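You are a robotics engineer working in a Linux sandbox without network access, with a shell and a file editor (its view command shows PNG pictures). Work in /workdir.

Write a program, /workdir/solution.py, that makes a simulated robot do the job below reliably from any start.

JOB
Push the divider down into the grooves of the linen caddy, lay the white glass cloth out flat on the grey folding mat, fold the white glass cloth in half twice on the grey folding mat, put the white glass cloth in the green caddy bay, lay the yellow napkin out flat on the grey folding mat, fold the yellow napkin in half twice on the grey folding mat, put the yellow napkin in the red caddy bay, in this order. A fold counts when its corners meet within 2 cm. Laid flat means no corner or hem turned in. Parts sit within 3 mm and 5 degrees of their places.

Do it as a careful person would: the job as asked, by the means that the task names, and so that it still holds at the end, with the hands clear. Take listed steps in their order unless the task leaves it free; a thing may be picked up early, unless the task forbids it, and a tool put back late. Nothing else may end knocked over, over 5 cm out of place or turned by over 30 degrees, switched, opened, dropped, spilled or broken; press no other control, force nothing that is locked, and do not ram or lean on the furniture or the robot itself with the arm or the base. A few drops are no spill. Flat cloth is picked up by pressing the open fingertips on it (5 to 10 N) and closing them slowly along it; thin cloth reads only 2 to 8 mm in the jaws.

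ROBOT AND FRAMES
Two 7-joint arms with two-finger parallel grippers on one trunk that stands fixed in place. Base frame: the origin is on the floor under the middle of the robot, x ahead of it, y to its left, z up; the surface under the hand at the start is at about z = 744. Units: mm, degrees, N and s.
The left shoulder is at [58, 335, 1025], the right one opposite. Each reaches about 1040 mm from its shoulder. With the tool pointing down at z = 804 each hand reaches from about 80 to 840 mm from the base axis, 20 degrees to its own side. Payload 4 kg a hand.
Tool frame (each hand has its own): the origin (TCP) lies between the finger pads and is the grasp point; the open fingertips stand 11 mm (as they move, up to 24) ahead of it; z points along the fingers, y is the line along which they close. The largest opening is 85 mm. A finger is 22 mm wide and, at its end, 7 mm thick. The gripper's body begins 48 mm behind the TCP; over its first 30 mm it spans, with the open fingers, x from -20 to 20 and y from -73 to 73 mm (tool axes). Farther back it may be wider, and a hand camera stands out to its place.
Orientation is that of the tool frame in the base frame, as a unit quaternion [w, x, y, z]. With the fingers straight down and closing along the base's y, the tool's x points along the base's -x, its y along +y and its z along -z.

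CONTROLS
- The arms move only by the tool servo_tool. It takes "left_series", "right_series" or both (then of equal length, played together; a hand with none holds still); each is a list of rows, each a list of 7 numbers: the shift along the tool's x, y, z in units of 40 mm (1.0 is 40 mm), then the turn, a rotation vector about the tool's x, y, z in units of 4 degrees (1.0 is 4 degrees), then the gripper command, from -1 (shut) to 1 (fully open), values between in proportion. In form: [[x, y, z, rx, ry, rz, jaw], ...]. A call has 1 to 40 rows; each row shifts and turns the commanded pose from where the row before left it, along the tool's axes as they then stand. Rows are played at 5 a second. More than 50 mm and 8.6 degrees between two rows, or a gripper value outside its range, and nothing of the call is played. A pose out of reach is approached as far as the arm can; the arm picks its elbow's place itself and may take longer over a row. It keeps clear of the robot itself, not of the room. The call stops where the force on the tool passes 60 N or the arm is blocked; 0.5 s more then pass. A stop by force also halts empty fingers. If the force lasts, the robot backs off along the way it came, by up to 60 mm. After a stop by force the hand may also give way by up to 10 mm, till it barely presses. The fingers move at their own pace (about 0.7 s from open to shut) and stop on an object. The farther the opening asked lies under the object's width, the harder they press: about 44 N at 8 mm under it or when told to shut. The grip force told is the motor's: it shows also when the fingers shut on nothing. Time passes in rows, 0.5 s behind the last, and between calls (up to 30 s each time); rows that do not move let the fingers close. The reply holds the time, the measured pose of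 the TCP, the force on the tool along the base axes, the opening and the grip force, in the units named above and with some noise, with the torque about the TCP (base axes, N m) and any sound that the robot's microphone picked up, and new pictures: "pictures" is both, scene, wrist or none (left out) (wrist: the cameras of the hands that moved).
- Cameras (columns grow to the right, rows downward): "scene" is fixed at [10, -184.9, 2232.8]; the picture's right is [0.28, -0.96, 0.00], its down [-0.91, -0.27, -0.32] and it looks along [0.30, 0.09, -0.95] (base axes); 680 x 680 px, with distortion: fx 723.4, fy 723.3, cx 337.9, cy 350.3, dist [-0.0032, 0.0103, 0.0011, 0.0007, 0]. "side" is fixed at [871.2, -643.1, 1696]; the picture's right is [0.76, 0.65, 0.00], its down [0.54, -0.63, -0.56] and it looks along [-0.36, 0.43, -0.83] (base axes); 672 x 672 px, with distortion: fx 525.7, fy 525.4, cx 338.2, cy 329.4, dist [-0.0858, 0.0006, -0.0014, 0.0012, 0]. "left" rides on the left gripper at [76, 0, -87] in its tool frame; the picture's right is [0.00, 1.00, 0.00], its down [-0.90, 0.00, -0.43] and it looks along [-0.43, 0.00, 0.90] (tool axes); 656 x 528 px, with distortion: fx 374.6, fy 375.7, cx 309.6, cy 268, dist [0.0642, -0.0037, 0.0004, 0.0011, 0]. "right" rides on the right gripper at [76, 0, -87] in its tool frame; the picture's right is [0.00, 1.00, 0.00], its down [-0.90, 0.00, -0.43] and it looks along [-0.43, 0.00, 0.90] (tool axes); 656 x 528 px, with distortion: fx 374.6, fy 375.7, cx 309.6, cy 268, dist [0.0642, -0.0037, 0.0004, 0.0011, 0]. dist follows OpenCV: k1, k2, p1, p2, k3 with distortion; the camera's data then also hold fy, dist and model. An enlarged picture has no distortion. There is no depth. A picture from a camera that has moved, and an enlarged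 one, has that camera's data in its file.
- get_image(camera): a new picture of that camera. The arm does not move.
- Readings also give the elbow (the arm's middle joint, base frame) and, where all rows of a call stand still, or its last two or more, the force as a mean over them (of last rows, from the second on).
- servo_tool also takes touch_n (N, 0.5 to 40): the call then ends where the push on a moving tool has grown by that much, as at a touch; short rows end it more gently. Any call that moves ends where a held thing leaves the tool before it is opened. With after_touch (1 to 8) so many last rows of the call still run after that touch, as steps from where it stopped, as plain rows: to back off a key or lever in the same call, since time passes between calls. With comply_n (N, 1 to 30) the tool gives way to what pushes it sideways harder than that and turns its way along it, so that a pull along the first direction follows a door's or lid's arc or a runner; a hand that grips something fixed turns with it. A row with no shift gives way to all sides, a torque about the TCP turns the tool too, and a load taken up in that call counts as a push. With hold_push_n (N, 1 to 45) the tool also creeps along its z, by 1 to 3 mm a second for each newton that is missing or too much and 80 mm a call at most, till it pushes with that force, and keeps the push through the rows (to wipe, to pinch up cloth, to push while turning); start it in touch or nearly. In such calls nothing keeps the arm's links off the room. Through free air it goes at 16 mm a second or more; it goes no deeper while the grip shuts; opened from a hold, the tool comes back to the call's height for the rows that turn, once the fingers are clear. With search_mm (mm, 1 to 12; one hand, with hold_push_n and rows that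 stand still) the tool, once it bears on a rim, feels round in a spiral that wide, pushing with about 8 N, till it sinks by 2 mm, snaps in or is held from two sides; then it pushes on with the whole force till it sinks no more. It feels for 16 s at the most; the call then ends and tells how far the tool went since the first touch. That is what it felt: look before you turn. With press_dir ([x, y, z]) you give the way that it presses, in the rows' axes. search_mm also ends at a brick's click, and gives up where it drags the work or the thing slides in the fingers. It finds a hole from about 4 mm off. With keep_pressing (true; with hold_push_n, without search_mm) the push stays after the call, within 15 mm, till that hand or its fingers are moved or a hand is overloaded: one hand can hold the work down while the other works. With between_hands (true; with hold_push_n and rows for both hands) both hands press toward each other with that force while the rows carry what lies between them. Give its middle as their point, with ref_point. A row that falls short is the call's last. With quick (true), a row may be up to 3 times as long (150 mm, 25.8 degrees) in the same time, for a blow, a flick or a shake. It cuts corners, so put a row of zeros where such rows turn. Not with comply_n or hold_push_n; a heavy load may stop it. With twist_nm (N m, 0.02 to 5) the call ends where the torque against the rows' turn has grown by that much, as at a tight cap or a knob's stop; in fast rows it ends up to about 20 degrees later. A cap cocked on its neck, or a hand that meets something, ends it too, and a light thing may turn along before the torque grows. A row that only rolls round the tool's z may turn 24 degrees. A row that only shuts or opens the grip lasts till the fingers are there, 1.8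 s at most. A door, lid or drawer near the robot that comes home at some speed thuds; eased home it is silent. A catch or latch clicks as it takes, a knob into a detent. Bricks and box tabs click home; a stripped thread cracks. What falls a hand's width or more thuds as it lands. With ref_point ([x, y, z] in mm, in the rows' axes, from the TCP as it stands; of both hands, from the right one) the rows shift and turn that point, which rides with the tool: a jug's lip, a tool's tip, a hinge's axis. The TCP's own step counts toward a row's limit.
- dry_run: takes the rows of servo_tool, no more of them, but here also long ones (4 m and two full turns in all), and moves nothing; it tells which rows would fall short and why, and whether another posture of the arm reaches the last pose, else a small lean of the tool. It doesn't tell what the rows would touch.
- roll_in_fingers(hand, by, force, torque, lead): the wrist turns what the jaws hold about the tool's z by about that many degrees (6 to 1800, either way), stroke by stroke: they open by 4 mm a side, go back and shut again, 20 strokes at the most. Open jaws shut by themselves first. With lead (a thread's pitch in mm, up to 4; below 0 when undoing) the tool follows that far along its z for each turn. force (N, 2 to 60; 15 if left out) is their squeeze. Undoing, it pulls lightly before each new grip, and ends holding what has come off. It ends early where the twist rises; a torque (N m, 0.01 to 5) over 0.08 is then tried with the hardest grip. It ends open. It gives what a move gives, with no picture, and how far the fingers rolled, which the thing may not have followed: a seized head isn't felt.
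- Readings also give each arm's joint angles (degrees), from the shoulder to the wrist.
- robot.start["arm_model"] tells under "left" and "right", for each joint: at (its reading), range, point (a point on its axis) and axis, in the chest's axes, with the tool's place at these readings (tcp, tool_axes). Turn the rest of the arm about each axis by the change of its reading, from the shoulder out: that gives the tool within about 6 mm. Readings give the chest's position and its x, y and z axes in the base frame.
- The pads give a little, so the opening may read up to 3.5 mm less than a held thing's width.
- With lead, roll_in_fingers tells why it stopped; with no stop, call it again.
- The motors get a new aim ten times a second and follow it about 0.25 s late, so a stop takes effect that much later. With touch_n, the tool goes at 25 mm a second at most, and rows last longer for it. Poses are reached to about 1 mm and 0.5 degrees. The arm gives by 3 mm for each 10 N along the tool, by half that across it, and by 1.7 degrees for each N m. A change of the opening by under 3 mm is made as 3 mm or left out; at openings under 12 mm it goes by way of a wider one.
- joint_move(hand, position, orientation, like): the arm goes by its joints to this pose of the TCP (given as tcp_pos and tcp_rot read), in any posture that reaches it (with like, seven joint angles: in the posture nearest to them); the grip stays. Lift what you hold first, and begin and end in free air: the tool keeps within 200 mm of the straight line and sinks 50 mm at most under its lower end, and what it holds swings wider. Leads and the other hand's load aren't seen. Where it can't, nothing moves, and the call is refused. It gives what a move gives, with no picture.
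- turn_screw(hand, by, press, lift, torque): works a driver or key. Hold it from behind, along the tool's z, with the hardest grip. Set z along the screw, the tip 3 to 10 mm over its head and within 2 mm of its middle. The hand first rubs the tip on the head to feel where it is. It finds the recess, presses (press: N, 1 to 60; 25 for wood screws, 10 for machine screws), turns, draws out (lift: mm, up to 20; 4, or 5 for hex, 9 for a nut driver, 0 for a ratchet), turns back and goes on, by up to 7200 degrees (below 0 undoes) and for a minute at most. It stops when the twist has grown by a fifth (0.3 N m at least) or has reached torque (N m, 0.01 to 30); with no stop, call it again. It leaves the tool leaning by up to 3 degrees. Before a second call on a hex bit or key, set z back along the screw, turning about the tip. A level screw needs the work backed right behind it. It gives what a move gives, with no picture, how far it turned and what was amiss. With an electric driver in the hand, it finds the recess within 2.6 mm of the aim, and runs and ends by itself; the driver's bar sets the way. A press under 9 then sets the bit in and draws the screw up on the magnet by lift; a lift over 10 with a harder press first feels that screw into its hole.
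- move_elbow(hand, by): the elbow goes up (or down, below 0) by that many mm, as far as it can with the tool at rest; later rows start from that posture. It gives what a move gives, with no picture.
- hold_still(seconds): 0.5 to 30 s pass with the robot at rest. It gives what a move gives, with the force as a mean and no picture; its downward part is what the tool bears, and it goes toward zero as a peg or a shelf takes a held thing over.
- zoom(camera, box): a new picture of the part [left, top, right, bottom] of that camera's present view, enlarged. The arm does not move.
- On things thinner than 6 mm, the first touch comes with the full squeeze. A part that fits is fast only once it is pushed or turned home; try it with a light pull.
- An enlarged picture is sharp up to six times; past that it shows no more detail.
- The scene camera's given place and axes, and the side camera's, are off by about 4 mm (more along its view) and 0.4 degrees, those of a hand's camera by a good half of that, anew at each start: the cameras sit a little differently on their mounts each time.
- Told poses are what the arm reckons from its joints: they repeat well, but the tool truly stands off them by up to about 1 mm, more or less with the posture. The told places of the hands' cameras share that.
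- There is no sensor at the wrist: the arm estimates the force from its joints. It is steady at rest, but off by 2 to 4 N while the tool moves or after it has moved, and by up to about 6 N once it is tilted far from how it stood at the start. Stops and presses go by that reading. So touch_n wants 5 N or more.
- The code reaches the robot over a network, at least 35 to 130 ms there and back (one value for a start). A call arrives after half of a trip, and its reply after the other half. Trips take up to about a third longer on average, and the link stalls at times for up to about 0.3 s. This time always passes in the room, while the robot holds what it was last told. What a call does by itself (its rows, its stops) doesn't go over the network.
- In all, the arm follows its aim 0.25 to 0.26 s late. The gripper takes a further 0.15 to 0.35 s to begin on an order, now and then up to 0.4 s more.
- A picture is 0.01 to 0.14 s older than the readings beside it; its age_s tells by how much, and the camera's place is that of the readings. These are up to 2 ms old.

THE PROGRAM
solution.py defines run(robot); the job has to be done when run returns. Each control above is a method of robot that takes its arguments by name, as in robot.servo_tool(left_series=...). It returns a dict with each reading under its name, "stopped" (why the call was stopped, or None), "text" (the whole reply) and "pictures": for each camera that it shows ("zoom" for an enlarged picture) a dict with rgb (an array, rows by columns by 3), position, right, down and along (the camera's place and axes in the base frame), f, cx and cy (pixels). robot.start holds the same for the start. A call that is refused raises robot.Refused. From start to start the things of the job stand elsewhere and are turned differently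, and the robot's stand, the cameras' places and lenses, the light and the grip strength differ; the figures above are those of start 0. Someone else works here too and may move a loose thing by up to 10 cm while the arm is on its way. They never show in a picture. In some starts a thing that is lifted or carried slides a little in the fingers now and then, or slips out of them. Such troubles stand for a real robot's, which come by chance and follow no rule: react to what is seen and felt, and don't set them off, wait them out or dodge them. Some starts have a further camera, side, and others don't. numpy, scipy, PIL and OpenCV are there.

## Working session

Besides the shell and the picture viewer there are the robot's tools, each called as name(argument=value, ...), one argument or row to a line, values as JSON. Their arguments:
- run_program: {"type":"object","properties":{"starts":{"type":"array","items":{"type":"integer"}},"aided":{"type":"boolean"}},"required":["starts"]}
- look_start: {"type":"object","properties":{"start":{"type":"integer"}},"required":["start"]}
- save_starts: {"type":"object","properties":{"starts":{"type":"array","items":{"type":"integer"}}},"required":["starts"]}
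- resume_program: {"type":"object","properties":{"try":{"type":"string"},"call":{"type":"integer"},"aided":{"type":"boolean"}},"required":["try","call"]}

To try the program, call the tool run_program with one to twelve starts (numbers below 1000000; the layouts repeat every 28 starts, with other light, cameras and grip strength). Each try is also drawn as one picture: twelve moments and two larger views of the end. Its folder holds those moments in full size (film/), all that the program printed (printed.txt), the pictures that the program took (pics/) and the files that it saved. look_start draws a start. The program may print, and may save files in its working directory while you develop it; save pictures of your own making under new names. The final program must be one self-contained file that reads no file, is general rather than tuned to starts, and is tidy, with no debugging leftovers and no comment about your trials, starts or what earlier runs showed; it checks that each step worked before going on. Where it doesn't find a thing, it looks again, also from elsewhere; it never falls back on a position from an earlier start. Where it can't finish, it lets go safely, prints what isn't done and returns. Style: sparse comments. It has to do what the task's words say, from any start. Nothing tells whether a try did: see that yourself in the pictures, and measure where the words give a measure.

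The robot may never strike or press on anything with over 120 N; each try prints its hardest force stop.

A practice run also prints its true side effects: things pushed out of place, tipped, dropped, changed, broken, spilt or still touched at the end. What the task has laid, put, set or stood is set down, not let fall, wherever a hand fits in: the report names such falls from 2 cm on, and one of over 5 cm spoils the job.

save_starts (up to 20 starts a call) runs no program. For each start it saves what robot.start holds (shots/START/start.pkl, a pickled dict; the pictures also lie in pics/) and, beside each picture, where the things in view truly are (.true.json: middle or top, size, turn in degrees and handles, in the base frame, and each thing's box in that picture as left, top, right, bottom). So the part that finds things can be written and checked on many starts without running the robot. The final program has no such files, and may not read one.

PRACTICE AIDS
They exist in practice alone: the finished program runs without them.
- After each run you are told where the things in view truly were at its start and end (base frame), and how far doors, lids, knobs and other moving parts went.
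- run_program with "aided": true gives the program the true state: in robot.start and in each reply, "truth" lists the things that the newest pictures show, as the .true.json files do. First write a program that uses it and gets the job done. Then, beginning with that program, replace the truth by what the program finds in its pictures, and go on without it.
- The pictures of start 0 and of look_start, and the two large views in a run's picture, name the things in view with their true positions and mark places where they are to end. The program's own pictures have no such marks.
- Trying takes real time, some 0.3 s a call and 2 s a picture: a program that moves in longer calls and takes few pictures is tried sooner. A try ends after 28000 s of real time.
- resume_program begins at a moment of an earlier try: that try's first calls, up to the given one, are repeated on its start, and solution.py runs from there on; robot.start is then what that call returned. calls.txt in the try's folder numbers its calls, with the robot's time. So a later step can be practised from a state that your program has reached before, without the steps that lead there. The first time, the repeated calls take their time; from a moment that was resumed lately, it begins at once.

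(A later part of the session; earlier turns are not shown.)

run_program(
  starts=[11,39,67,95,123,151],
  aided=true,
)

```text
start 11: the program ran to its end; ended at 469 s after 203 calls; force stops 0; side effects: glass cloth is still touched; picture: runs/048_start11/film.png
truly, at the start (base frame, mm): linen caddy middle [528.0, -486.0, 761.0], turned -80.0 degrees; divider middle [715.0, -19.0, 781.0], turned -75.0 degrees; white glass cloth middle [453.0, 321.0, 741.0], its own corners [[297.0, 499.0, 741.0], [320.0, 139.0, 741.0], [600.0, 148.0, 741.0], [576.0, 509.0, 741.0]], 100% lying open; grey folding mat top [485.0, -95.0, 744.0], turned -90.0 degrees; green caddy bay top [429.0, -503.0, 747.0], turned -80.0 degrees; yellow napkin middle [661.0, 326.0, 740.0], its own corners [[515.0, 493.0, 741.0], [495.0, 192.0, 741.0], [798.0, 166.0, 741.0], [817.0, 468.0, 742.0]], 100% lying open; red caddy bay top [626.0, -469.0, 747.0], turned -80.0 degrees; slotted rest middle [715.0, -19.0, 752.0], turned -75.0 degrees
truly, at the end (base frame, mm): linen caddy middle [528.0, -486.0, 761.0], turned -80.0 degrees; divider middle [715.0, -19.0, 781.0], turned -75.0 degrees; white glass cloth middle [533.0, -102.0, 749.0], its own corners [[434.0, 38.0, 746.0], [539.0, -266.0, 747.0], [539.0, -265.0, 745.0], [438.0, 43.0, 745.0]], 44% lying open; grey folding mat top [485.0, -95.0, 744.0], turned -90.0 degrees; green caddy bay top [429.0, -503.0, 747.0], turned -80.0 degrees; yellow napkin middle [661.0, 326.0, 740.0], its own corners [[515.0, 493.0, 741.0], [495.0, 192.0, 741.0], [798.0, 166.0, 741.0], [817.0, 468.0, 742.0]], 100% lying open; red caddy bay top [626.0, -469.0, 747.0], turned -80.0 degrees; slotted rest middle [715.0, -19.0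, 752.0], turned -75.0 degrees; leaflet middle [864.0, -378.0, 873.0], turned -91.0 degrees

start 39: the program ran to its end; ended at 482 s after 203 calls; force stops 0; side effects: glass cloth is still touched; picture: runs/048_start39/film.png
truly, at the start (base frame, mm): linen caddy middle [528.0, -486.0, 761.0], turned -80.0 degrees; divider middle [715.0, -19.0, 781.0], turned -75.0 degrees; white glass cloth middle [453.0, 321.0, 741.0], its own corners [[297.0, 499.0, 741.0], [320.0, 139.0, 741.0], [600.0, 148.0, 741.0], [576.0, 509.0, 741.0]], 100% lying open; grey folding mat top [485.0, -95.0, 744.0], turned -90.0 degrees; green caddy bay top [429.0, -503.0, 747.0], turned -80.0 degrees; yellow napkin middle [661.0, 326.0, 740.0], its own corners [[515.0, 493.0, 741.0], [495.0, 192.0, 741.0], [798.0, 166.0, 741.0], [817.0, 468.0, 742.0]], 100% lying open; red caddy bay top [626.0, -469.0, 747.0], turned -80.0 degrees; slotted rest middle [715.0, -19.0, 752.0], turned -75.0 degrees
truly, at the end (base frame, mm): linen caddy middle [528.0, -486.0, 761.0], turned -80.0 degrees; divider middle [715.0, -19.0, 781.0], turned -75.0 degrees; white glass cloth middle [540.0, -83.0, 748.0], its own corners [[434.0, 68.0, 745.0], [544.0, -242.0, 747.0], [562.0, -267.0, 745.0], [433.0, 62.0, 745.0]], 48% lying open; grey folding mat top [485.0, -95.0, 744.0], turned -90.0 degrees; green caddy bay top [429.0, -503.0, 747.0], turned -80.0 degrees; yellow napkin middle [661.0, 326.0, 740.0], its own corners [[515.0, 493.0, 741.0], [495.0, 192.0, 741.0], [798.0, 166.0, 741.0], [817.0, 468.0, 742.0]], 100% lying open; red caddy bay top [626.0, -469.0, 747.0], turned -80.0 degrees; slotted rest middle [715.0, -19.0, 752.0], turned -75.0 degrees; leaflet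 middle [864.0, -378.0, 873.0], turned -91.0 degrees

start 67: the program ran to its end; ended at 459 s after 203 calls; force stops 0; side effects: glass cloth is still touched; picture: runs/048_start67/film.png
truly, at the start (base frame, mm): linen caddy middle [528.0, -486.0, 761.0], turned -80.0 degrees; divider middle [715.0, -19.0, 781.0], turned -75.0 degrees; white glass cloth middle [453.0, 321.0, 741.0], its own corners [[297.0, 499.0, 741.0], [320.0, 139.0, 741.0], [600.0, 148.0, 741.0], [576.0, 509.0, 741.0]], 100% lying open; grey folding mat top [485.0, -95.0, 744.0], turned -90.0 degrees; green caddy bay top [429.0, -503.0, 747.0], turned -80.0 degrees; yellow napkin middle [661.0, 326.0, 740.0], its own corners [[515.0, 493.0, 741.0], [495.0, 192.0, 741.0], [798.0, 166.0, 741.0], [817.0, 468.0, 742.0]], 100% lying open; red caddy bay top [626.0, -469.0, 747.0], turned -80.0 degrees; slotted rest middle [715.0, -19.0, 752.0], turned -75.0 degrees
truly, at the end (base frame, mm): linen caddy middle [528.0, -486.0, 761.0], turned -80.0 degrees; divider middle [715.0, -19.0, 781.0], turned -75.0 degrees; white glass cloth middle [547.0, -89.0, 747.0], its own corners [[449.0, 68.0, 745.0], [553.0, -262.0, 747.0], [553.0, -268.0, 745.0], [450.0, 62.0, 745.0]], 49% lying open; grey folding mat top [485.0, -95.0, 744.0], turned -90.0 degrees; green caddy bay top [429.0, -503.0, 747.0], turned -80.0 degrees; yellow napkin middle [661.0, 326.0, 740.0], its own corners [[515.0, 493.0, 741.0], [495.0, 191.0, 741.0], [798.0, 166.0, 741.0], [817.0, 468.0, 742.0]], 100% lying open; red caddy bay top [626.0, -469.0, 747.0], turned -80.0 degrees; slotted rest middle [715.0, -19.0, 752.0], turned -75.0 degrees; leaflet middle [864.0, -378.0, 873.0], turned -91.0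 degrees

start 95: the program ran to its end; ended at 453 s after 203 calls; force stops 0; side effects: glass cloth is still touched; picture: runs/048_start95/film.png
truly, at the start (base frame, mm): linen caddy middle [528.0, -486.0, 761.0], turned -80.0 degrees; divider middle [715.0, -19.0, 781.0], turned -75.0 degrees; white glass cloth middle [453.0, 321.0, 741.0], its own corners [[297.0, 499.0, 741.0], [320.0, 139.0, 741.0], [600.0, 148.0, 741.0], [576.0, 509.0, 741.0]], 100% lying open; grey folding mat top [485.0, -95.0, 744.0], turned -90.0 degrees; green caddy bay top [429.0, -503.0, 747.0], turned -80.0 degrees; yellow napkin middle [661.0, 326.0, 740.0], its own corners [[515.0, 493.0, 741.0], [495.0, 192.0, 741.0], [798.0, 166.0, 741.0], [817.0, 468.0, 742.0]], 100% lying open; red caddy bay top [626.0, -469.0, 747.0], turned -80.0 degrees; slotted rest middle [715.0, -19.0, 752.0], turned -75.0 degrees
truly, at the end (base frame, mm): linen caddy middle [528.0, -486.0, 761.0], turned -80.0 degrees; divider middle [715.0, -19.0, 781.0], turned -75.0 degrees; white glass cloth middle [540.0, -93.0, 749.0], its own corners [[436.0, 53.0, 745.0], [554.0, -262.0, 747.0], [552.0, -256.0, 745.0], [438.0, 45.0, 745.0]], 45% lying open; grey folding mat top [485.0, -95.0, 744.0], turned -90.0 degrees; green caddy bay top [429.0, -503.0, 747.0], turned -80.0 degrees; yellow napkin middle [661.0, 326.0, 740.0], its own corners [[515.0, 493.0, 741.0], [495.0, 192.0, 741.0], [798.0, 166.0, 741.0], [817.0, 468.0, 742.0]], 100% lying open; red caddy bay top [626.0, -469.0, 747.0], turned -80.0 degrees; slotted rest middle [715.0, -19.0, 752.0], turned -75.0 degrees; leaflet middle [864.0, -378.0, 873.0], turned -91.0 degrees

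start 123: the program ran to its end; ended at 454 s after 203 calls; force stops 0; side effects: glass cloth is still touched; picture: runs/048_start123/film.png
truly, at the start (base frame, mm): linen caddy middle [528.0, -486.0, 761.0], turned -80.0 degrees; divider middle [715.0, -19.0, 781.0], turned -75.0 degrees; white glass cloth middle [453.0, 321.0, 741.0], its own corners [[297.0, 499.0, 741.0], [320.0, 139.0, 741.0], [600.0, 148.0, 741.0], [576.0, 509.0, 741.0]], 100% lying open; grey folding mat top [485.0, -95.0, 744.0], turned -90.0 degrees; green caddy bay top [429.0, -503.0, 747.0], turned -80.0 degrees; yellow napkin middle [661.0, 326.0, 740.0], its own corners [[515.0, 493.0, 741.0], [495.0, 192.0, 741.0], [798.0, 166.0, 741.0], [817.0, 468.0, 742.0]], 100% lying open; red caddy bay top [626.0, -469.0, 747.0], turned -80.0 degrees; leaflet middle [864.0, -378.0, 873.0], turned -91.0 degrees; slotted rest middle [715.0, -19.0, 752.0], turned -75.0 degrees
truly, at the end (base frame, mm): linen caddy middle [528.0, -486.0, 761.0], turned -80.0 degrees; divider middle [715.0, -19.0, 781.0], turned -75.0 degrees; white glass cloth middle [547.0, -72.0, 749.0], its own corners [[450.0, 63.0, 747.0], [543.0, -217.0, 746.0], [547.0, -266.0, 745.0], [447.0, 77.0, 745.0]], 45% lying open; grey folding mat top [485.0, -95.0, 744.0], turned -90.0 degrees; green caddy bay top [429.0, -503.0, 747.0], turned -80.0 degrees; yellow napkin middle [661.0, 326.0, 740.0], its own corners [[515.0, 493.0, 741.0], [495.0, 192.0, 741.0], [798.0, 166.0, 741.0], [817.0, 468.0, 742.0]], 100% lying open; red caddy bay top [626.0, -469.0, 747.0], turned -80.0 degrees; slotted rest middle [715.0, -19.0, 752.0], turned -75.0 degrees; leaflet middle [864.0, -378.0, 873.0],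 turned -91.0 degrees

start 151: the program ran to its end; ended at 454 s after 203 calls; force stops 0; side effects: glass cloth is still touched; picture: runs/048_start151/film.png
truly, at the start (base frame, mm): linen caddy middle [528.0, -486.0, 761.0], turned -80.0 degrees; divider middle [715.0, -19.0, 781.0], turned -75.0 degrees; white glass cloth middle [453.0, 321.0, 741.0], its own corners [[297.0, 499.0, 741.0], [320.0, 139.0, 741.0], [600.0, 148.0, 741.0], [576.0, 509.0, 741.0]], 100% lying open; grey folding mat top [485.0, -95.0, 744.0], turned -90.0 degrees; green caddy bay top [429.0, -503.0, 747.0], turned -80.0 degrees; yellow napkin middle [661.0, 326.0, 740.0], its own corners [[515.0, 493.0, 741.0], [495.0, 192.0, 741.0], [798.0, 166.0, 741.0], [817.0, 468.0, 742.0]], 100% lying open; red caddy bay top [626.0, -469.0, 747.0], turned -80.0 degrees; slotted rest middle [715.0, -19.0, 752.0], turned -75.0 degrees; leaflet middle [864.0, -378.0, 873.0], turned -91.0 degrees
truly, at the end (base frame, mm): linen caddy middle [528.0, -486.0, 761.0], turned -80.0 degrees; divider middle [715.0, -19.0, 781.0], turned -75.0 degrees; white glass cloth middle [536.0, -99.0, 748.0], its own corners [[444.0, 51.0, 747.0], [544.0, -261.0, 747.0], [551.0, -275.0, 745.0], [443.0, 53.0, 745.0]], 46% lying open; grey folding mat top [485.0, -95.0, 744.0], turned -90.0 degrees; green caddy bay top [429.0, -503.0, 747.0], turned -80.0 degrees; yellow napkin middle [661.0, 326.0, 740.0], its own corners [[515.0, 493.0, 741.0], [495.0, 192.0, 741.0], [798.0, 166.0, 741.0], [817.0, 468.0, 742.0]], 100% lying open; red caddy bay top [626.0, -469.0, 747.0], turned -80.0 degrees; slotted rest middle [715.0, -19.0, 752.0], turned -75.0 degrees; leaflet middle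 [864.0, -378.0, 873.0], turned -91.0 degrees
```

```bash
cd /workdir && cat dev/lg.sh && dev/lg.sh 048 | head -120
```

```text
#!/bin/bash
# lg.sh RUN [exclude-regex]
for d in /workdir/runs/$1_start*; do echo "== ${d##*_}"; grep -vE "${2:-^$}" $d/log.txt | cut -c1-220 | sed 's/^\[[0-9]*\] //'; done
== start11
white see [[-188, 593, -3], [-165, 233, -3], [115, 242, -3], [91, 603, -3]] 743.0 1.0 err ([[25, -2], [0, 2], [-1, 2], [-3, -1]], np.False_) t 49
white see [[-188, 593, -3], [-165, 233, -3], [115, 242, -3], [91, 603, -3]] 743.0 1.0 err ([[0, 0], [0, 2], [0, 2], [-1, 0]], np.True_) t 50
  err [[0, 0, 0], [0, 0, 0]]
  pinch [(4.1, 6.8, 742), (2.4, 12.7, 741)]
  hang [(2.7, 3.4), (2.4, 12.3)]
unwind left [-36, 20, -52, 104, 17, 65, -22]
white see gapL [3, 13] gapR [3, 11] len 361 359 [[-39, -193, 1], [-128, 155, 1]] 759.0 0.54 t 92 
base len 366 gL 19 gR 18 DIFF 2 tip [1, 746] (2.7, 4.9) [-0.04, -0.28]
rollR len 356 gL 0 gR 15 DIFF 22 tip [3, 745] (0.0, 21.3) [-0.01, 0.01]
rollL len 357 gL 18 gR 2 DIFF -19 tip [-1, 745] (0.0, 22.1) [0.2, 0.17]
pinL len 356 gL -4 gR 26 DIFF 0 tip [-15, 745] (1.9, 6.4) [-0.13, -0.03]
F18 len 352 gL 9 gR 10 DIFF 2 tip [1, 746] (5.9, 7.3) [0.26, 0.12]
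in24 len 337 gL 2 gR 11 DIFF 16 tip [3, 746] (6.8, 11.5) [-0.02, -0.3]
base len 331 gL 4 gR 18 DIFF 19 tip [2, 746] (2.7, 27.2) [0.18, 0.03]
rollR len 327 gL -3 gR 12 DIFF 18 tip [2, 747] (8.4, 15.6) [-0.14, -0.03]
rollL len 325 gL -4 gR 11 DIFF 17 tip [1, 747] (9.7, 24.9) [0.51, 0.21]
pinL len 326 gL -2 gR 27 DIFF 6 tip [-12, 747] (8.4, 23.0) [0.14, 0.23]
F18 len 330 gL 3 gR 12 DIFF 15 tip [3, 747] (9.2, 22.3) [0.52, 0.31]
  !! 439.0 stopped in row 1 (left hand): the held thing left the tool; the commanded pose is now the measured one []
in24 len 330 gL 19 gR 18 DIFF 2 tip [1, 746] (4.1, 9.6) [0.28, 0.18]
== start123
white see [[-187, 594, -3], [-164, 234, -3], [116, 243, -3], [92, 604, -3]] 743.0 1.0 err ([[24, -2], [-1, 2], [-1, 1], [-1, -2]], np.False_) t 47
white see [[-187, 594, -3], [-164, 234, -3], [116, 243, -3], [92, 604, -3]] 743.0 1.0 err ([[2, -1], [0, 1], [-1, 0], [0, -2]], np.True_) t 48
  err [[-1, 0, 0], [0, 1, 1]]
  pinch [(3.6, 6.7, 742), (3.2, 4.6, 742)]
  hang [(2.8, 5.0), (2.8, 4.3)]
unwind left [-37, 20, -54, 104, 18, 65, -23]
white see gapL [7, 11] gapR [3, 9] len 361 359 [[-42, -190, 1], [-123, 160, 1]] 759.0 0.54 t 93 
F18 len 369 gL 26 gR 18 DIFF -5 tip [1, 746] (2.8, 7.2) [0.11, -0.15]
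in24 len 370 gL 23 gR 17 DIFF -4 tip [1, 747] (5.2, 20.2) [0.12, 0.1]
base len 367 gL 17 gR 15 DIFF 1 tip [2, 746] (3.6, 3.3) [0.03, -0.22]
rollR len 363 gL 0 gR 18 DIFF 24 tip [3, 746] (0.0, 22.0) [-0.07, -0.04]
rollL len 361 gL 10 gR 14 DIFF 4 tip [0, 746] (4.0, 17.2) [0.37, -0.02]
pinL len 357 gL -1 gR 30 DIFF 3 tip [-14, 747] (4.0, 26.5) [-0.01, -0.16]
F18 len 357 gL 31 gR 11 DIFF -13 tip [4, 747] (4.4, 27.2) [0.06, -0.08]
in24 len 361 gL 14 gR 14 DIFF 5 tip [3, 747] (3.2, 7.2) [0.14, -0.29]
base len 355 gL 10 gR 10 DIFF 4 tip [1, 748] (8.8, 26.2) [0.18, 0.1]
rollR len 348 gL 8 gR 6 DIFF 3 tip [3, 747] (3.6, 11.9) [-0.21, -0.09]
rollL len 343 gL 5 gR 1 DIFF -2 tip [1, 747] (9.2, 26.2) [0.14, 0.14]
pinL len 341 gL 3 gR 4 DIFF -27 tip [-14, 748] (9.6, 23.8) [0.02, 0.0]
== start151
white see [[-188, 594, -3], [-165, 234, -3], [115, 243, -3], [91, 604, -3]] 743.0 1.0 err ([[20, -4], [1, 0], [0, 1], [-1, -3]], np.False_) t 46
white see [[-188, 594, -3], [-165, 234, -3], [115, 243, -3], [91, 604, -3]] 743.0 1.0 err ([[1, -4], [-1, 1], [-1, 0], [0, -4]], np.True_) t 48
  err [[1, 0, 0], [1, 0, 0]]
  pinch [(2.7, 5.9, 742), (3.2, 5.1, 742)]
  hang [(2.7, 5.8), (2.7, 5.2)]
unwind left [-35, 19, -51, 104, 17, 64, -22]
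white see gapL [5, 10] gapR [3, 10] len 361 360 [[-47, -188, 1], [-128, 163, 1]] 761.0 0.54 t 88 
in24 len 366 gL 25 gR 31 DIFF 13 tip [3, 747] (2.7, 22.1) [0.06, -0.08]
base len 361 gL 13 gR 16 DIFF 8 tip [2, 746] (2.7, 4.4) [0.04, -0.16]
rollR len 355 gL -1 gR 8 DIFF 16 tip [3, 746] (4.4, 5.5) [-0.14, 0.13]
rollL len 344 gL 2 gR 6 DIFF 5 tip [1, 747] (4.1, 21.9) [0.16, 0.04]
pinL len 343 gL -1 gR 31 DIFF 8 tip [-12, 747] (6.5, 6.4) [-0.24, -0.11]
F18 len 348 gL 6 gR 11 DIFF 13 tip [4, 747] (6.5, 8.9) [0.2, -0.2]
in24 len 342 gL 8 gR 9 DIFF 6 tip [3, 747] (8.8, 15.6) [0.06, -0.12]
base len 336 gL 12 gR 9 DIFF 1 tip [2, 747] (3.6, 21.8) [0.03, 0.1]
rollR len 335 gL 13 gR 8 DIFF 0 tip [2, 747] (4.4, 7.7) [0.08, 0.06]
rollL len 332 gL 11 gR 8 DIFF 0 tip [2, 747] (4.1, 6.0) [0.34, 0.26]
pinL len 330 gL 2 gR 18 DIFF -7 tip [-11, 747] (10.0, 19.1) [-0.06, -0.12]
F18 len 329 gL 18 gR 8 DIFF -3 tip [4, 747] (8.8, 21.9) [0.24, 0.02]
== start39
white see [[-190, 593, -3], [-167, 233, -3], [113, 242, -3], [89, 603, -3]] 743.0 1.0 err ([[20, -2], [3, 0], [2, 0], [1, -1]], np.False_) t 48
white see [[-190, 593, -3], [-167, 233, -3], [113, 242, -3], [89, 603, -3]] 743.0 1.0 err ([[2, -2], [3, 0], [2, 1], [1, 0]], np.True_) t 49
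  err [[1, 0, 0], [1, 0, 2]]
  pinch [(2.7, 6.5, 741), (3.4, 1.8, 743)]
  hang [(2.7, 6.1), (2.3, 22.8)]
unwind left [-36, 20, -53, 104, 17, 65, -22]
white see gapL [6, 11] gapR [4, 9] len 362 360 [[-43, -190, 1], [-128, 160, 1]] 760.0 0.54 t 90 
rollR len 369 gL 0 gR 24 DIFF 29 tip [3, 745] (0.0, 18.8) [-0.25, -0.01]
rollL len 365 gL 21 gR 1 DIFF -23 tip [-2, 745] (1.5, 0.6) [0.37, 0.1]
pinL len 364 gL -1 gR 31 DIFF 7 tip [-13, 745] (8.7, 15.6) [-0.13, -0.23]
F18 len 360 gL 16 gR 12 DIFF 2 tip [3, 745] (6.5, 7.1) [0.1, -0.08]
in24 len 361 gL 4 gR 12 DIFF 12 tip [2, 746] (6.5, 6.2) [0.25, 0.0]
base len 350 gL 2 gR 16 DIFF 20 tip [3, 746] (8.0, 21.2) [-0.16, -0.45]
rollR len 346 gL 1 gR 15 DIFF 18 tip [2, 746] (8.0, 20.6) [-0.31, -0.08]
rollL len 343 gL 6 gR 14 DIFF 10 tip [0, 746] (3.4, 6.5) [-0.02, -0.23]
pinL len 341 gL 0 gR 21 DIFF -4 tip [-12, 746] (9.1, 21.6) [-0.27, -0.32]
F18 len 341 gL 7 gR 3 DIFF 8 tip [6, 746] (10.3, 22.8) [-0.12, 0.02]
in24 len 339 gL 3 gR 6 DIFF 7 tip [2, 746] (5.3, 3.8) [-0.14, -0.33]
base len 337 gL 5 gR 5 DIFF 4 tip [2, 746] (6.8, 10.7) [-0.1, -0.18]
== start67
white see [[-189, 593, -3], [-166, 233, -3], [114, 242, -3], [90, 603, -3]] 743.0 1.0 err ([[28, -1], [2, 2], [0, 2], [1, -1]], np.False_) t 47
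white see [[-189, 593, -3], [-166, 233, -3], [114, 242, -3], [90, 603, -3]] 743.0 1.0 err ([[3, 0], [1, 2], [0, 2], [1, -1]], np.True_) t 49
  err [[0, 0, 1], [1, 1, 1]]
  pinch [(2.8, 5.7, 742), (2.5, 10.6, 742)]
  hang [(2.8, 6.2), (2.5, 9.9)]
unwind left [-36, 20, -52, 104, 18, 64, -22]
white see gapL [6, 11] gapR [3, 10] len 362 361 [[-41, -192, 1], [-129, 158, 1]] 760.0 0.54 t 89 
rollL len 368 gL 23 gR -1 DIFF -26 tip [-1, 746] (1.2, 1.0) [0.12, 0.25]
pinL len 365 gL 1 gR 36 DIFF 9 tip [-13, 746] (2.8, 4.6) [-0.09, 0.06]
F18 len 361 gL 15 gR 14 DIFF 6 tip [3, 745] (4.7, 9.9) [-0.08, -0.33]
in24 len 353 gL 2 gR 14 DIFF 14 tip [1, 746] (3.7, 31.7) [-0.07, -0.22]
base len 344 gL 1 gR 10 DIFF 12 tip [1, 746] (5.3, 6.9) [0.11, -0.24]
rollR len 340 gL -4 gR 10 DIFF 18 tip [2, 746] (4.3, 10.6) [-0.13, -0.07]
rollL len 339 gL 2 gR 2 DIFF 3 tip [1, 746] (3.1, 31.8) [0.21, 0.17]
pinL len 338 gL -1 gR 25 DIFF 3 tip [-11, 746] (4.0, 10.4) [0.04, 0.09]
F18 len 340 gL 14 gR 10 DIFF 3 tip [4, 746] (3.1, 31.6) [0.26, -0.14]
in24 len 346 gL 15 gR 12 DIFF 3 tip [3, 747] (6.5, 13.1) [-0.04, 0.06]
base len 348 gL 26 gR 14 DIFF -7 tip [3, 747] (4.3, 19.5) [0.13, -0.09]
rollR len 349 gL 14 gR 14 DIFF 6 tip [3, 746] (6.8, 25.3) [-0.11, -0.02]
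== start95
white see [[-188, 593, -3], [-165, 233, -3], [115, 242, -3], [91, 603, -3]] 743.0 1.0 err ([[24, -3], [0, 2], [0, 1], [0, -3]], np.False_) t 47
white see [[-188, 593, -3], [-165, 233, -3], [115, 242, -3], [91, 603, -3]] 743.0 1.0 err ([[3, -2], [-1, 1], [-1, 0], [1, -3]], np.True_) t 48
  err [[0, 0, 0], [0, -1, -1]]
  pinch [(2.9, 5.5, 742), (2.4, 13.9, 741)]
  hang [(2.9, 5.3), (2.4, 14.1)]
unwind left [-37, 20, -54, 104, 18, 65, -23]
white see gapL [5, 12] gapR [5, 9] len 362 360 [[-42, -189, 1], [-127, 161, 1]] 760.0 0.54 t 88 
pinL len 371 gL 1 gR 38 DIFF 9 tip [-14, 746] (7.2, 30.1) [-0.18, -0.28]
F18 len 362 gL 18 gR 19 DIFF 12 tip [6, 746] (3.6, 13.7) [0.2, -0.08]
in24 len 359 gL 8 gR 13 DIFF 10 tip [3, 746] (4.3, 35.6) [-0.11, -0.03]
base len 352 gL 2 gR 14 DIFF 17 tip [3, 745] (4.3, 10.1) [0.04, 0.1]
rollR len 346 gL -2 gR 12 DIFF 17 tip [1, 746] (2.9, 35.4) [-0.11, -0.21]
rollL len 339 gL 0 gR 3 DIFF 5 tip [1, 745] (4.1, 10.9) [0.12, 0.26]
pinL len 335 gL 0 gR 24 DIFF -2 tip [-13, 746] (3.6, 13.9) [-0.12, -0.22]
F18 len 336 gL 9 gR 6 DIFF 10 tip [6, 746] (4.3, 12.1) [0.02, 0.07]
in24 len 334 gL 12 gR 22 DIFF 11 tip [1, 746] (4.8, 9.7) [0.08, -0.08]
base len 330 gL 15 gR 15 DIFF 5 tip [2, 746] (4.1, 35.9) [0.32, 0.18]
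rollR len 323 gL 6 gR 9 DIFF 6 tip [2, 746] (4.3, 35.8) [-0.16, -0.24]
```

```bash
cd /workdir && cat src/cloth.py
```

```text
class Cloth:
    """Lays one cloth out on the mat, folds it twice and puts it in its bay."""

    def __init__(self, room, colour, depth, breadth, bay):
        self.room, self.arms, self.eyes, self.mat = room, room.arms, room.eyes, room.mat
        self.colour, self.depth, self.breadth, self.bay = colour, depth, breadth, bay
        self.near = self.mat + at((60, 385), 0)
        self.outline = None

    def see(self, height, z):
        """Looks at the cloth from above, and again until the picture holds all of it."""
        for attempt in range(4):
            h = "left" if self.near[1] > self.mat[1] + 200 else "right"
            self.room.park("right" if h == "left" else "left")
            view = self.eyes.overview(h, self.near, height + 40 * attempt)
            patch = Patch([view], grid(self.near, (400, 400), z, 1.5))
            outline = Outline(patch, self.colour, patch.points[..., 0] > self.room.edge)
            note(self, 'see', view, outline)
            if outline.area < self.depth * self.breadth / 12:
                self.near = self.mat + Y * (0, 385, -200, 0)[attempt]
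                continue
            self.near, self.outline = outline.middle(), outline
            if outline.whole:
                break
        if self.outline is None:
            raise Trouble(f"the {self.colour} cloth can't be found")
        return self.outline

    def corners(self):
        return self.outline.corners(self.outline.axis(X))

    def corner_spots(self, side=-X):
        """For each hand, where it pinches its corner on that side, and the ways along the two edges from there."""
        corners, spots = self.corners()[::-int(side[0])], {}
        for h, (own, other, opposite) in zip(HANDS, ((0, 1, 3), (1, 0, 2))):
            across, along = (unit(corners[i] - corners[own]) for i in (other, opposite))
            spots[h] = at(corners[own] + along * 15 + across * 30, 743), across, along
        return spots

    def awkward(self, h, spot, margin):
        """How far a spot lies out of reach, off the table or on the mat's step."""
        off_mat = max(abs(spot - self.mat)[:2] - MAT_SIZE / 2 - (12, 30))
        return (max(0, max(self.room.edge + 22, 258) + margin - spot[0]) + max(0, margin - off_mat)
                + self.arms.out_of_reach(h, spot + UP * TIP, upright(180), margin))

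    def bring_within_reach(self):
        """Pulls each near corner to where its hand can pinch it; pushed cloth would only buckle."""
        for _ in range(3):
            spots = {h: spot for h, spot in self.corner_spots().items() if self.awkward(h, spot[0], 0) > 2}
            if not spots:
                return
            for h, (spot, across, along) in spots.items():
                shifts = [by for by in grid(-X * 50, (180, 120), 0, 6).reshape(-1, 3) if by @ across > -0.25 * norm(by) and norm(by) > 35]
                by = min(shifts, key=lambda by: norm(by) + 20 * self.awkward(h, spot + by, 14))
                ahead = 50 * np.maximum(0, (unit(by) @ along, unit(by) @ across))
                point = spot + along * (25 + ahead[0]) + across * (10 + ahead[1] + np.clip(-by @ along, 0, 110))
                log('drag', h, 'by', I(by), 'at', I(point - spot), 'spot', I(spot - self.mat))
                self.arms.drag("left", point, by, 8, 10, closing_along(across))
            self.near = self.near + by / 2
            self.see(560, TABLE + 2)

    def lay(self):
        self.see(560, TABLE + 2)
        self.bring_within_reach()
        side = -X
        for _ in range(5):
            self.hang_and_drape(side)
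            self.see(480, MAT_TOP + 1)
            if self.lies_flat() and not getattr(self, 'again', 0):
                return
            side = -side
            self.again = 0
        raise Trouble(f"the {self.colour} cloth won't lie flat")

    def lies_flat(self):
        corners = self.corners()
        sides = np.linalg.norm(corners - np.roll(corners, -1, 0), axis=1)
        log('flat?', I(sides), round(self.outline.area / self.depth / self.breadth, 3), I([self.outline.corner_angle(c) for c in corners]))
        return (np.all(abs(self.outline.points - self.mat)[:, :2] < MAT_SIZE / 2 + 3)
                and np.all(sides > np.tile((self.breadth, self.depth), 2) - 20)
                and max(map(self.outline.corner_angle, corners)) < 112
                and self.outline.area > 0.93 * self.depth * self.breadth)

    def hang_and_drape(self, side):
        """Lifts the cloth by its corners on that side and draws it down onto the mat from the other."""
        arms, depth = self.arms, self.depth
        spots = self.corner_spots(side)
        lean = min(lean for lean in range(0, 41, 2) if lean == 40 or all(
            arms.spare_reach(h, p + UP * TIP, leaned(upright(180), -X, lean)) > 0 for h, (p, _, _) in spots.items()))
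        arms.pinch({h: (p, p + across * 22, leaned(closing_along(across), left_of(across) * -SIDE[h], lean))
                    for h, (p, across, _) in spots.items()}, 44)
        pair = Pair(arms, lean)
        if not pair.follow([(at(pair.middle - side * 8, 783), pair.line, lean)], step=15):
            pair.follow([(at(pair.middle, 750), pair.line)])
            arms.grip(HANDS, 40)
            arms.shift(HANDS, UP * 40)
            return
        pair.gap = self.breadth - 97
        goal, top = flat(self.mat - Y * 10), 750 + depth
        start, end = goal - side * 165, goal + side * (depth / 2 - 10)

        def station(p, z, lean, line=Y):
            return at(p, z), line, -lean * side[0]

        rise, way = pair.middle - side * 70, start - pair.middle
        pair.follow([station(rise + way * 0.1, 935, 10, pair.line), station(rise + way * 0.35, top, 15, pair.line)]
                    + [station(start, top, 15)] * 6, step=30)
        log('  hang', grips(arms), I(corners(arms, self.colour) - at(start, 745)))
        pair.follow([station(start + side * 15, top - 74, 15), station(start + side * 90, top - 100, 15),
                     station(start + side * 180, top - 170, 10), station(end - side * 15, 790, 5), station(end, 772, 0)], step=16)
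        pair.follow([station(end, 748, 0)], step=12)
        arms.press(HANDS, 8)
        arms.follow({h: [arms.pose(h, arms.place(h) + SIDE[h] * Y * w / 2, None, w) for w in (14, 22, 30, 38, 46, 52, 52)]
                     for h in HANDS}, hold_push_n=8)
        arms.shift(HANDS, UP * 35 - X * 5)
        self.near = self.mat

    def fold(self):
        self.fold_across()
        self.see(420, MAT_TOP + 2)
        self.fold_along()
        self.see(330, MAT_TOP + 7)

    def fold_across(self):
        """Lifts the cloth by the middles of its sides and lays the hanging halves down together."""
        arms, half = self.arms, self.depth / 2
        near_left, near_right, far_right, far_left = self.corners()
        line = unit(far_left - far_right)
        left = at(far_left + unit(near_left - far_left) * (half - 6) - line * 19, 742)
        right = at(far_right + unit(near_right - far_right) * (half + 2) + line * 19, 742)
        yaw = heading(left - right)
        arms.pinch({"left": (left, left, upright(yaw + 180)), "right": (right, right, upright(yaw))}, 46)
        pair, line, way = Pair(arms), toward(104), toward(14)
        stretch = np.clip((norm(flat(self.mat - arms.shoulder["left"])) - 580) / 100, 0, 1)
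        self.near = self.mat + at((-28, -3), 0) + at((-30, 20), 0) * stretch
        spine, hang = self.near + way * (half / 2 + 5), 722 + half
        pair.follow([(at(pair.middle, hang + 25), pair.line)], step=20)
        pair.follow([(at(spine - way * (half + 45), hang + 30), line)], step=20, turn=4)
        log('  hang', grips(arms))
        pair.follow([(at(spine - way * (half - 15), hang - 20), line), (at(spine - way * 45, 773), line),
                     (at(spine - way * 15, 755), line)], step=15)
        arms.move({h: (arms.place(h) + way * 15, None, 32) for h in HANDS}, step=5)
        arms.shift(HANDS, way * 30, step=10)
        arms.shift(HANDS, UP * 50)

    def fold_along(self):
        """Bares the lower layer at the open edge, lifts the strip there and at its spine and lays it down doubled."""
        arms, half = self.arms, self.breadth / 2
        line = self.outline.axis(toward(14))
        way = -left_of(line)
        middle = at(self.near + way * 0.7, 746)
        arms.drag("right", at(self.outline.edge(middle, line, 25) - line * 90 - way * 8, 747), line * 8 + way * self.skew, frame=upright(heading(line) + 90))
        self.see(420, MAT_TOP + 2)
        spine = at(self.outline.edge(middle, line, 25) - line * self.s_inset, 748)
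        hem = at(self.outline.edge(middle, -line, 12) - line * 1.5, 746)
        if self.e_lean:
            hem = hem + line * 15.5 + UP * 2.3
        note(self, 'spots', spine, hem)
        arms.pinch({"left": (spine, spine, leaned(upright(heading(line) + 180), line, 4)),
                    "right": (hem, hem, leaned(upright(heading(line)), -line, self.e_lean))}, 46)
        pair = Pair(arms)
        end = pair.middle + way * max(50, half + hem[1] - 65)

        def station(back, z):
            return at(end - way * back, 745 + z), pair.line

        pair.follow([(at(pair.middle, 762 + half), pair.line), station(half + 95, half + 17)], step=18)
        hang_note(self, way)
        pair.follow([station(half + 70, half - 15), station(half + 25, half - 22), station(25, 28), station(0, 10)], step=14)
        self.way = way; note(self, 'draped')
        arms.grip(HANDS, 26)
        pair.gap += 56
        pair.follow([(*station(0, 20), 0, 26), (*station(0, 70), 0, 26)], step=12)
        self.room.park("left")
        self.room.park("right")
        self.near, self.way = end - way * half / 2, way

    def put_away(self):
        """Takes the packet by its last fold and draws it over the caddy's wall into the bay."""
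        arms, outline = self.arms, self.outline
        caddy = self.room.find_caddy(filled=self.bay == "red")
        way = outline.axis(self.way)
        front = outline.points[(outline.points - self.near) @ way > self.breadth / 8] @ left_of(way)
        middle = self.near + left_of(way) * ((front.min() + front.max()) / 2 - self.near @ left_of(way))
        nose = at(outline.edge(middle, way, 11), 747)
        inside, w, roll, slip = self.scoop
        arms.pinch({"right": (nose - way * (inside - w / 2) + UP * w / 2 * math.sin(math.radians(roll)), nose - way * (inside - slip),
                              leaned(closing_along(way), way, roll))}, w)
        note(self, 'gripped')
        bay = flat(caddy.bay(self.bay))
        into = min((-caddy.line, caddy.line, caddy.to_green, -caddy.to_green), key=lambda way: way[1])
        beyond = (bay - caddy.middle) @ into > BAY_OFFSET / 2

        def over(p, way, z):
            return at(p, z + TIP), closing_along(way), SHUT

        start, gate = flat(arms.tip("right")), bay - into * (150 + 2 * BAY_OFFSET * beyond)
        length = norm(gate - start)
        curve = interpolate.CubicHermiteSpline((0, 1), (start, gate), (way * length, into * length))
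        arms.follow({"right": [over(curve(s), unit(curve(s, 1)) + way * (1 - s) + into * s, 755 + 52 * s)
                               for s in np.linspace(0.1, 1, 10)]}, step=15)
        self.way = into; note(self, 'gate')
        end = min(self.breadth / 4 - 18, 64 if abs(into @ caddy.to_green) > 0.5 else 74)
        route = [(-240, 807), (-140, 838), (-60, 838)] if beyond else [(-30, 807)]
        arms.follow({"right": [over(bay + into * along, into, z) for along, z in route + [(end - 15, 790), (end, 762)]]}, step=15)
        note(self, 'down')
        log('  down', grips(arms))
        arms.move({"right": (arms.place("right") + into * 4 + UP * 2, None, 26)}, step=3)
        arms.shift(["right"], UP * 80)
        self.near, self.way = bay, into
        self.see(330, CADDY_FLOOR + 7)
```

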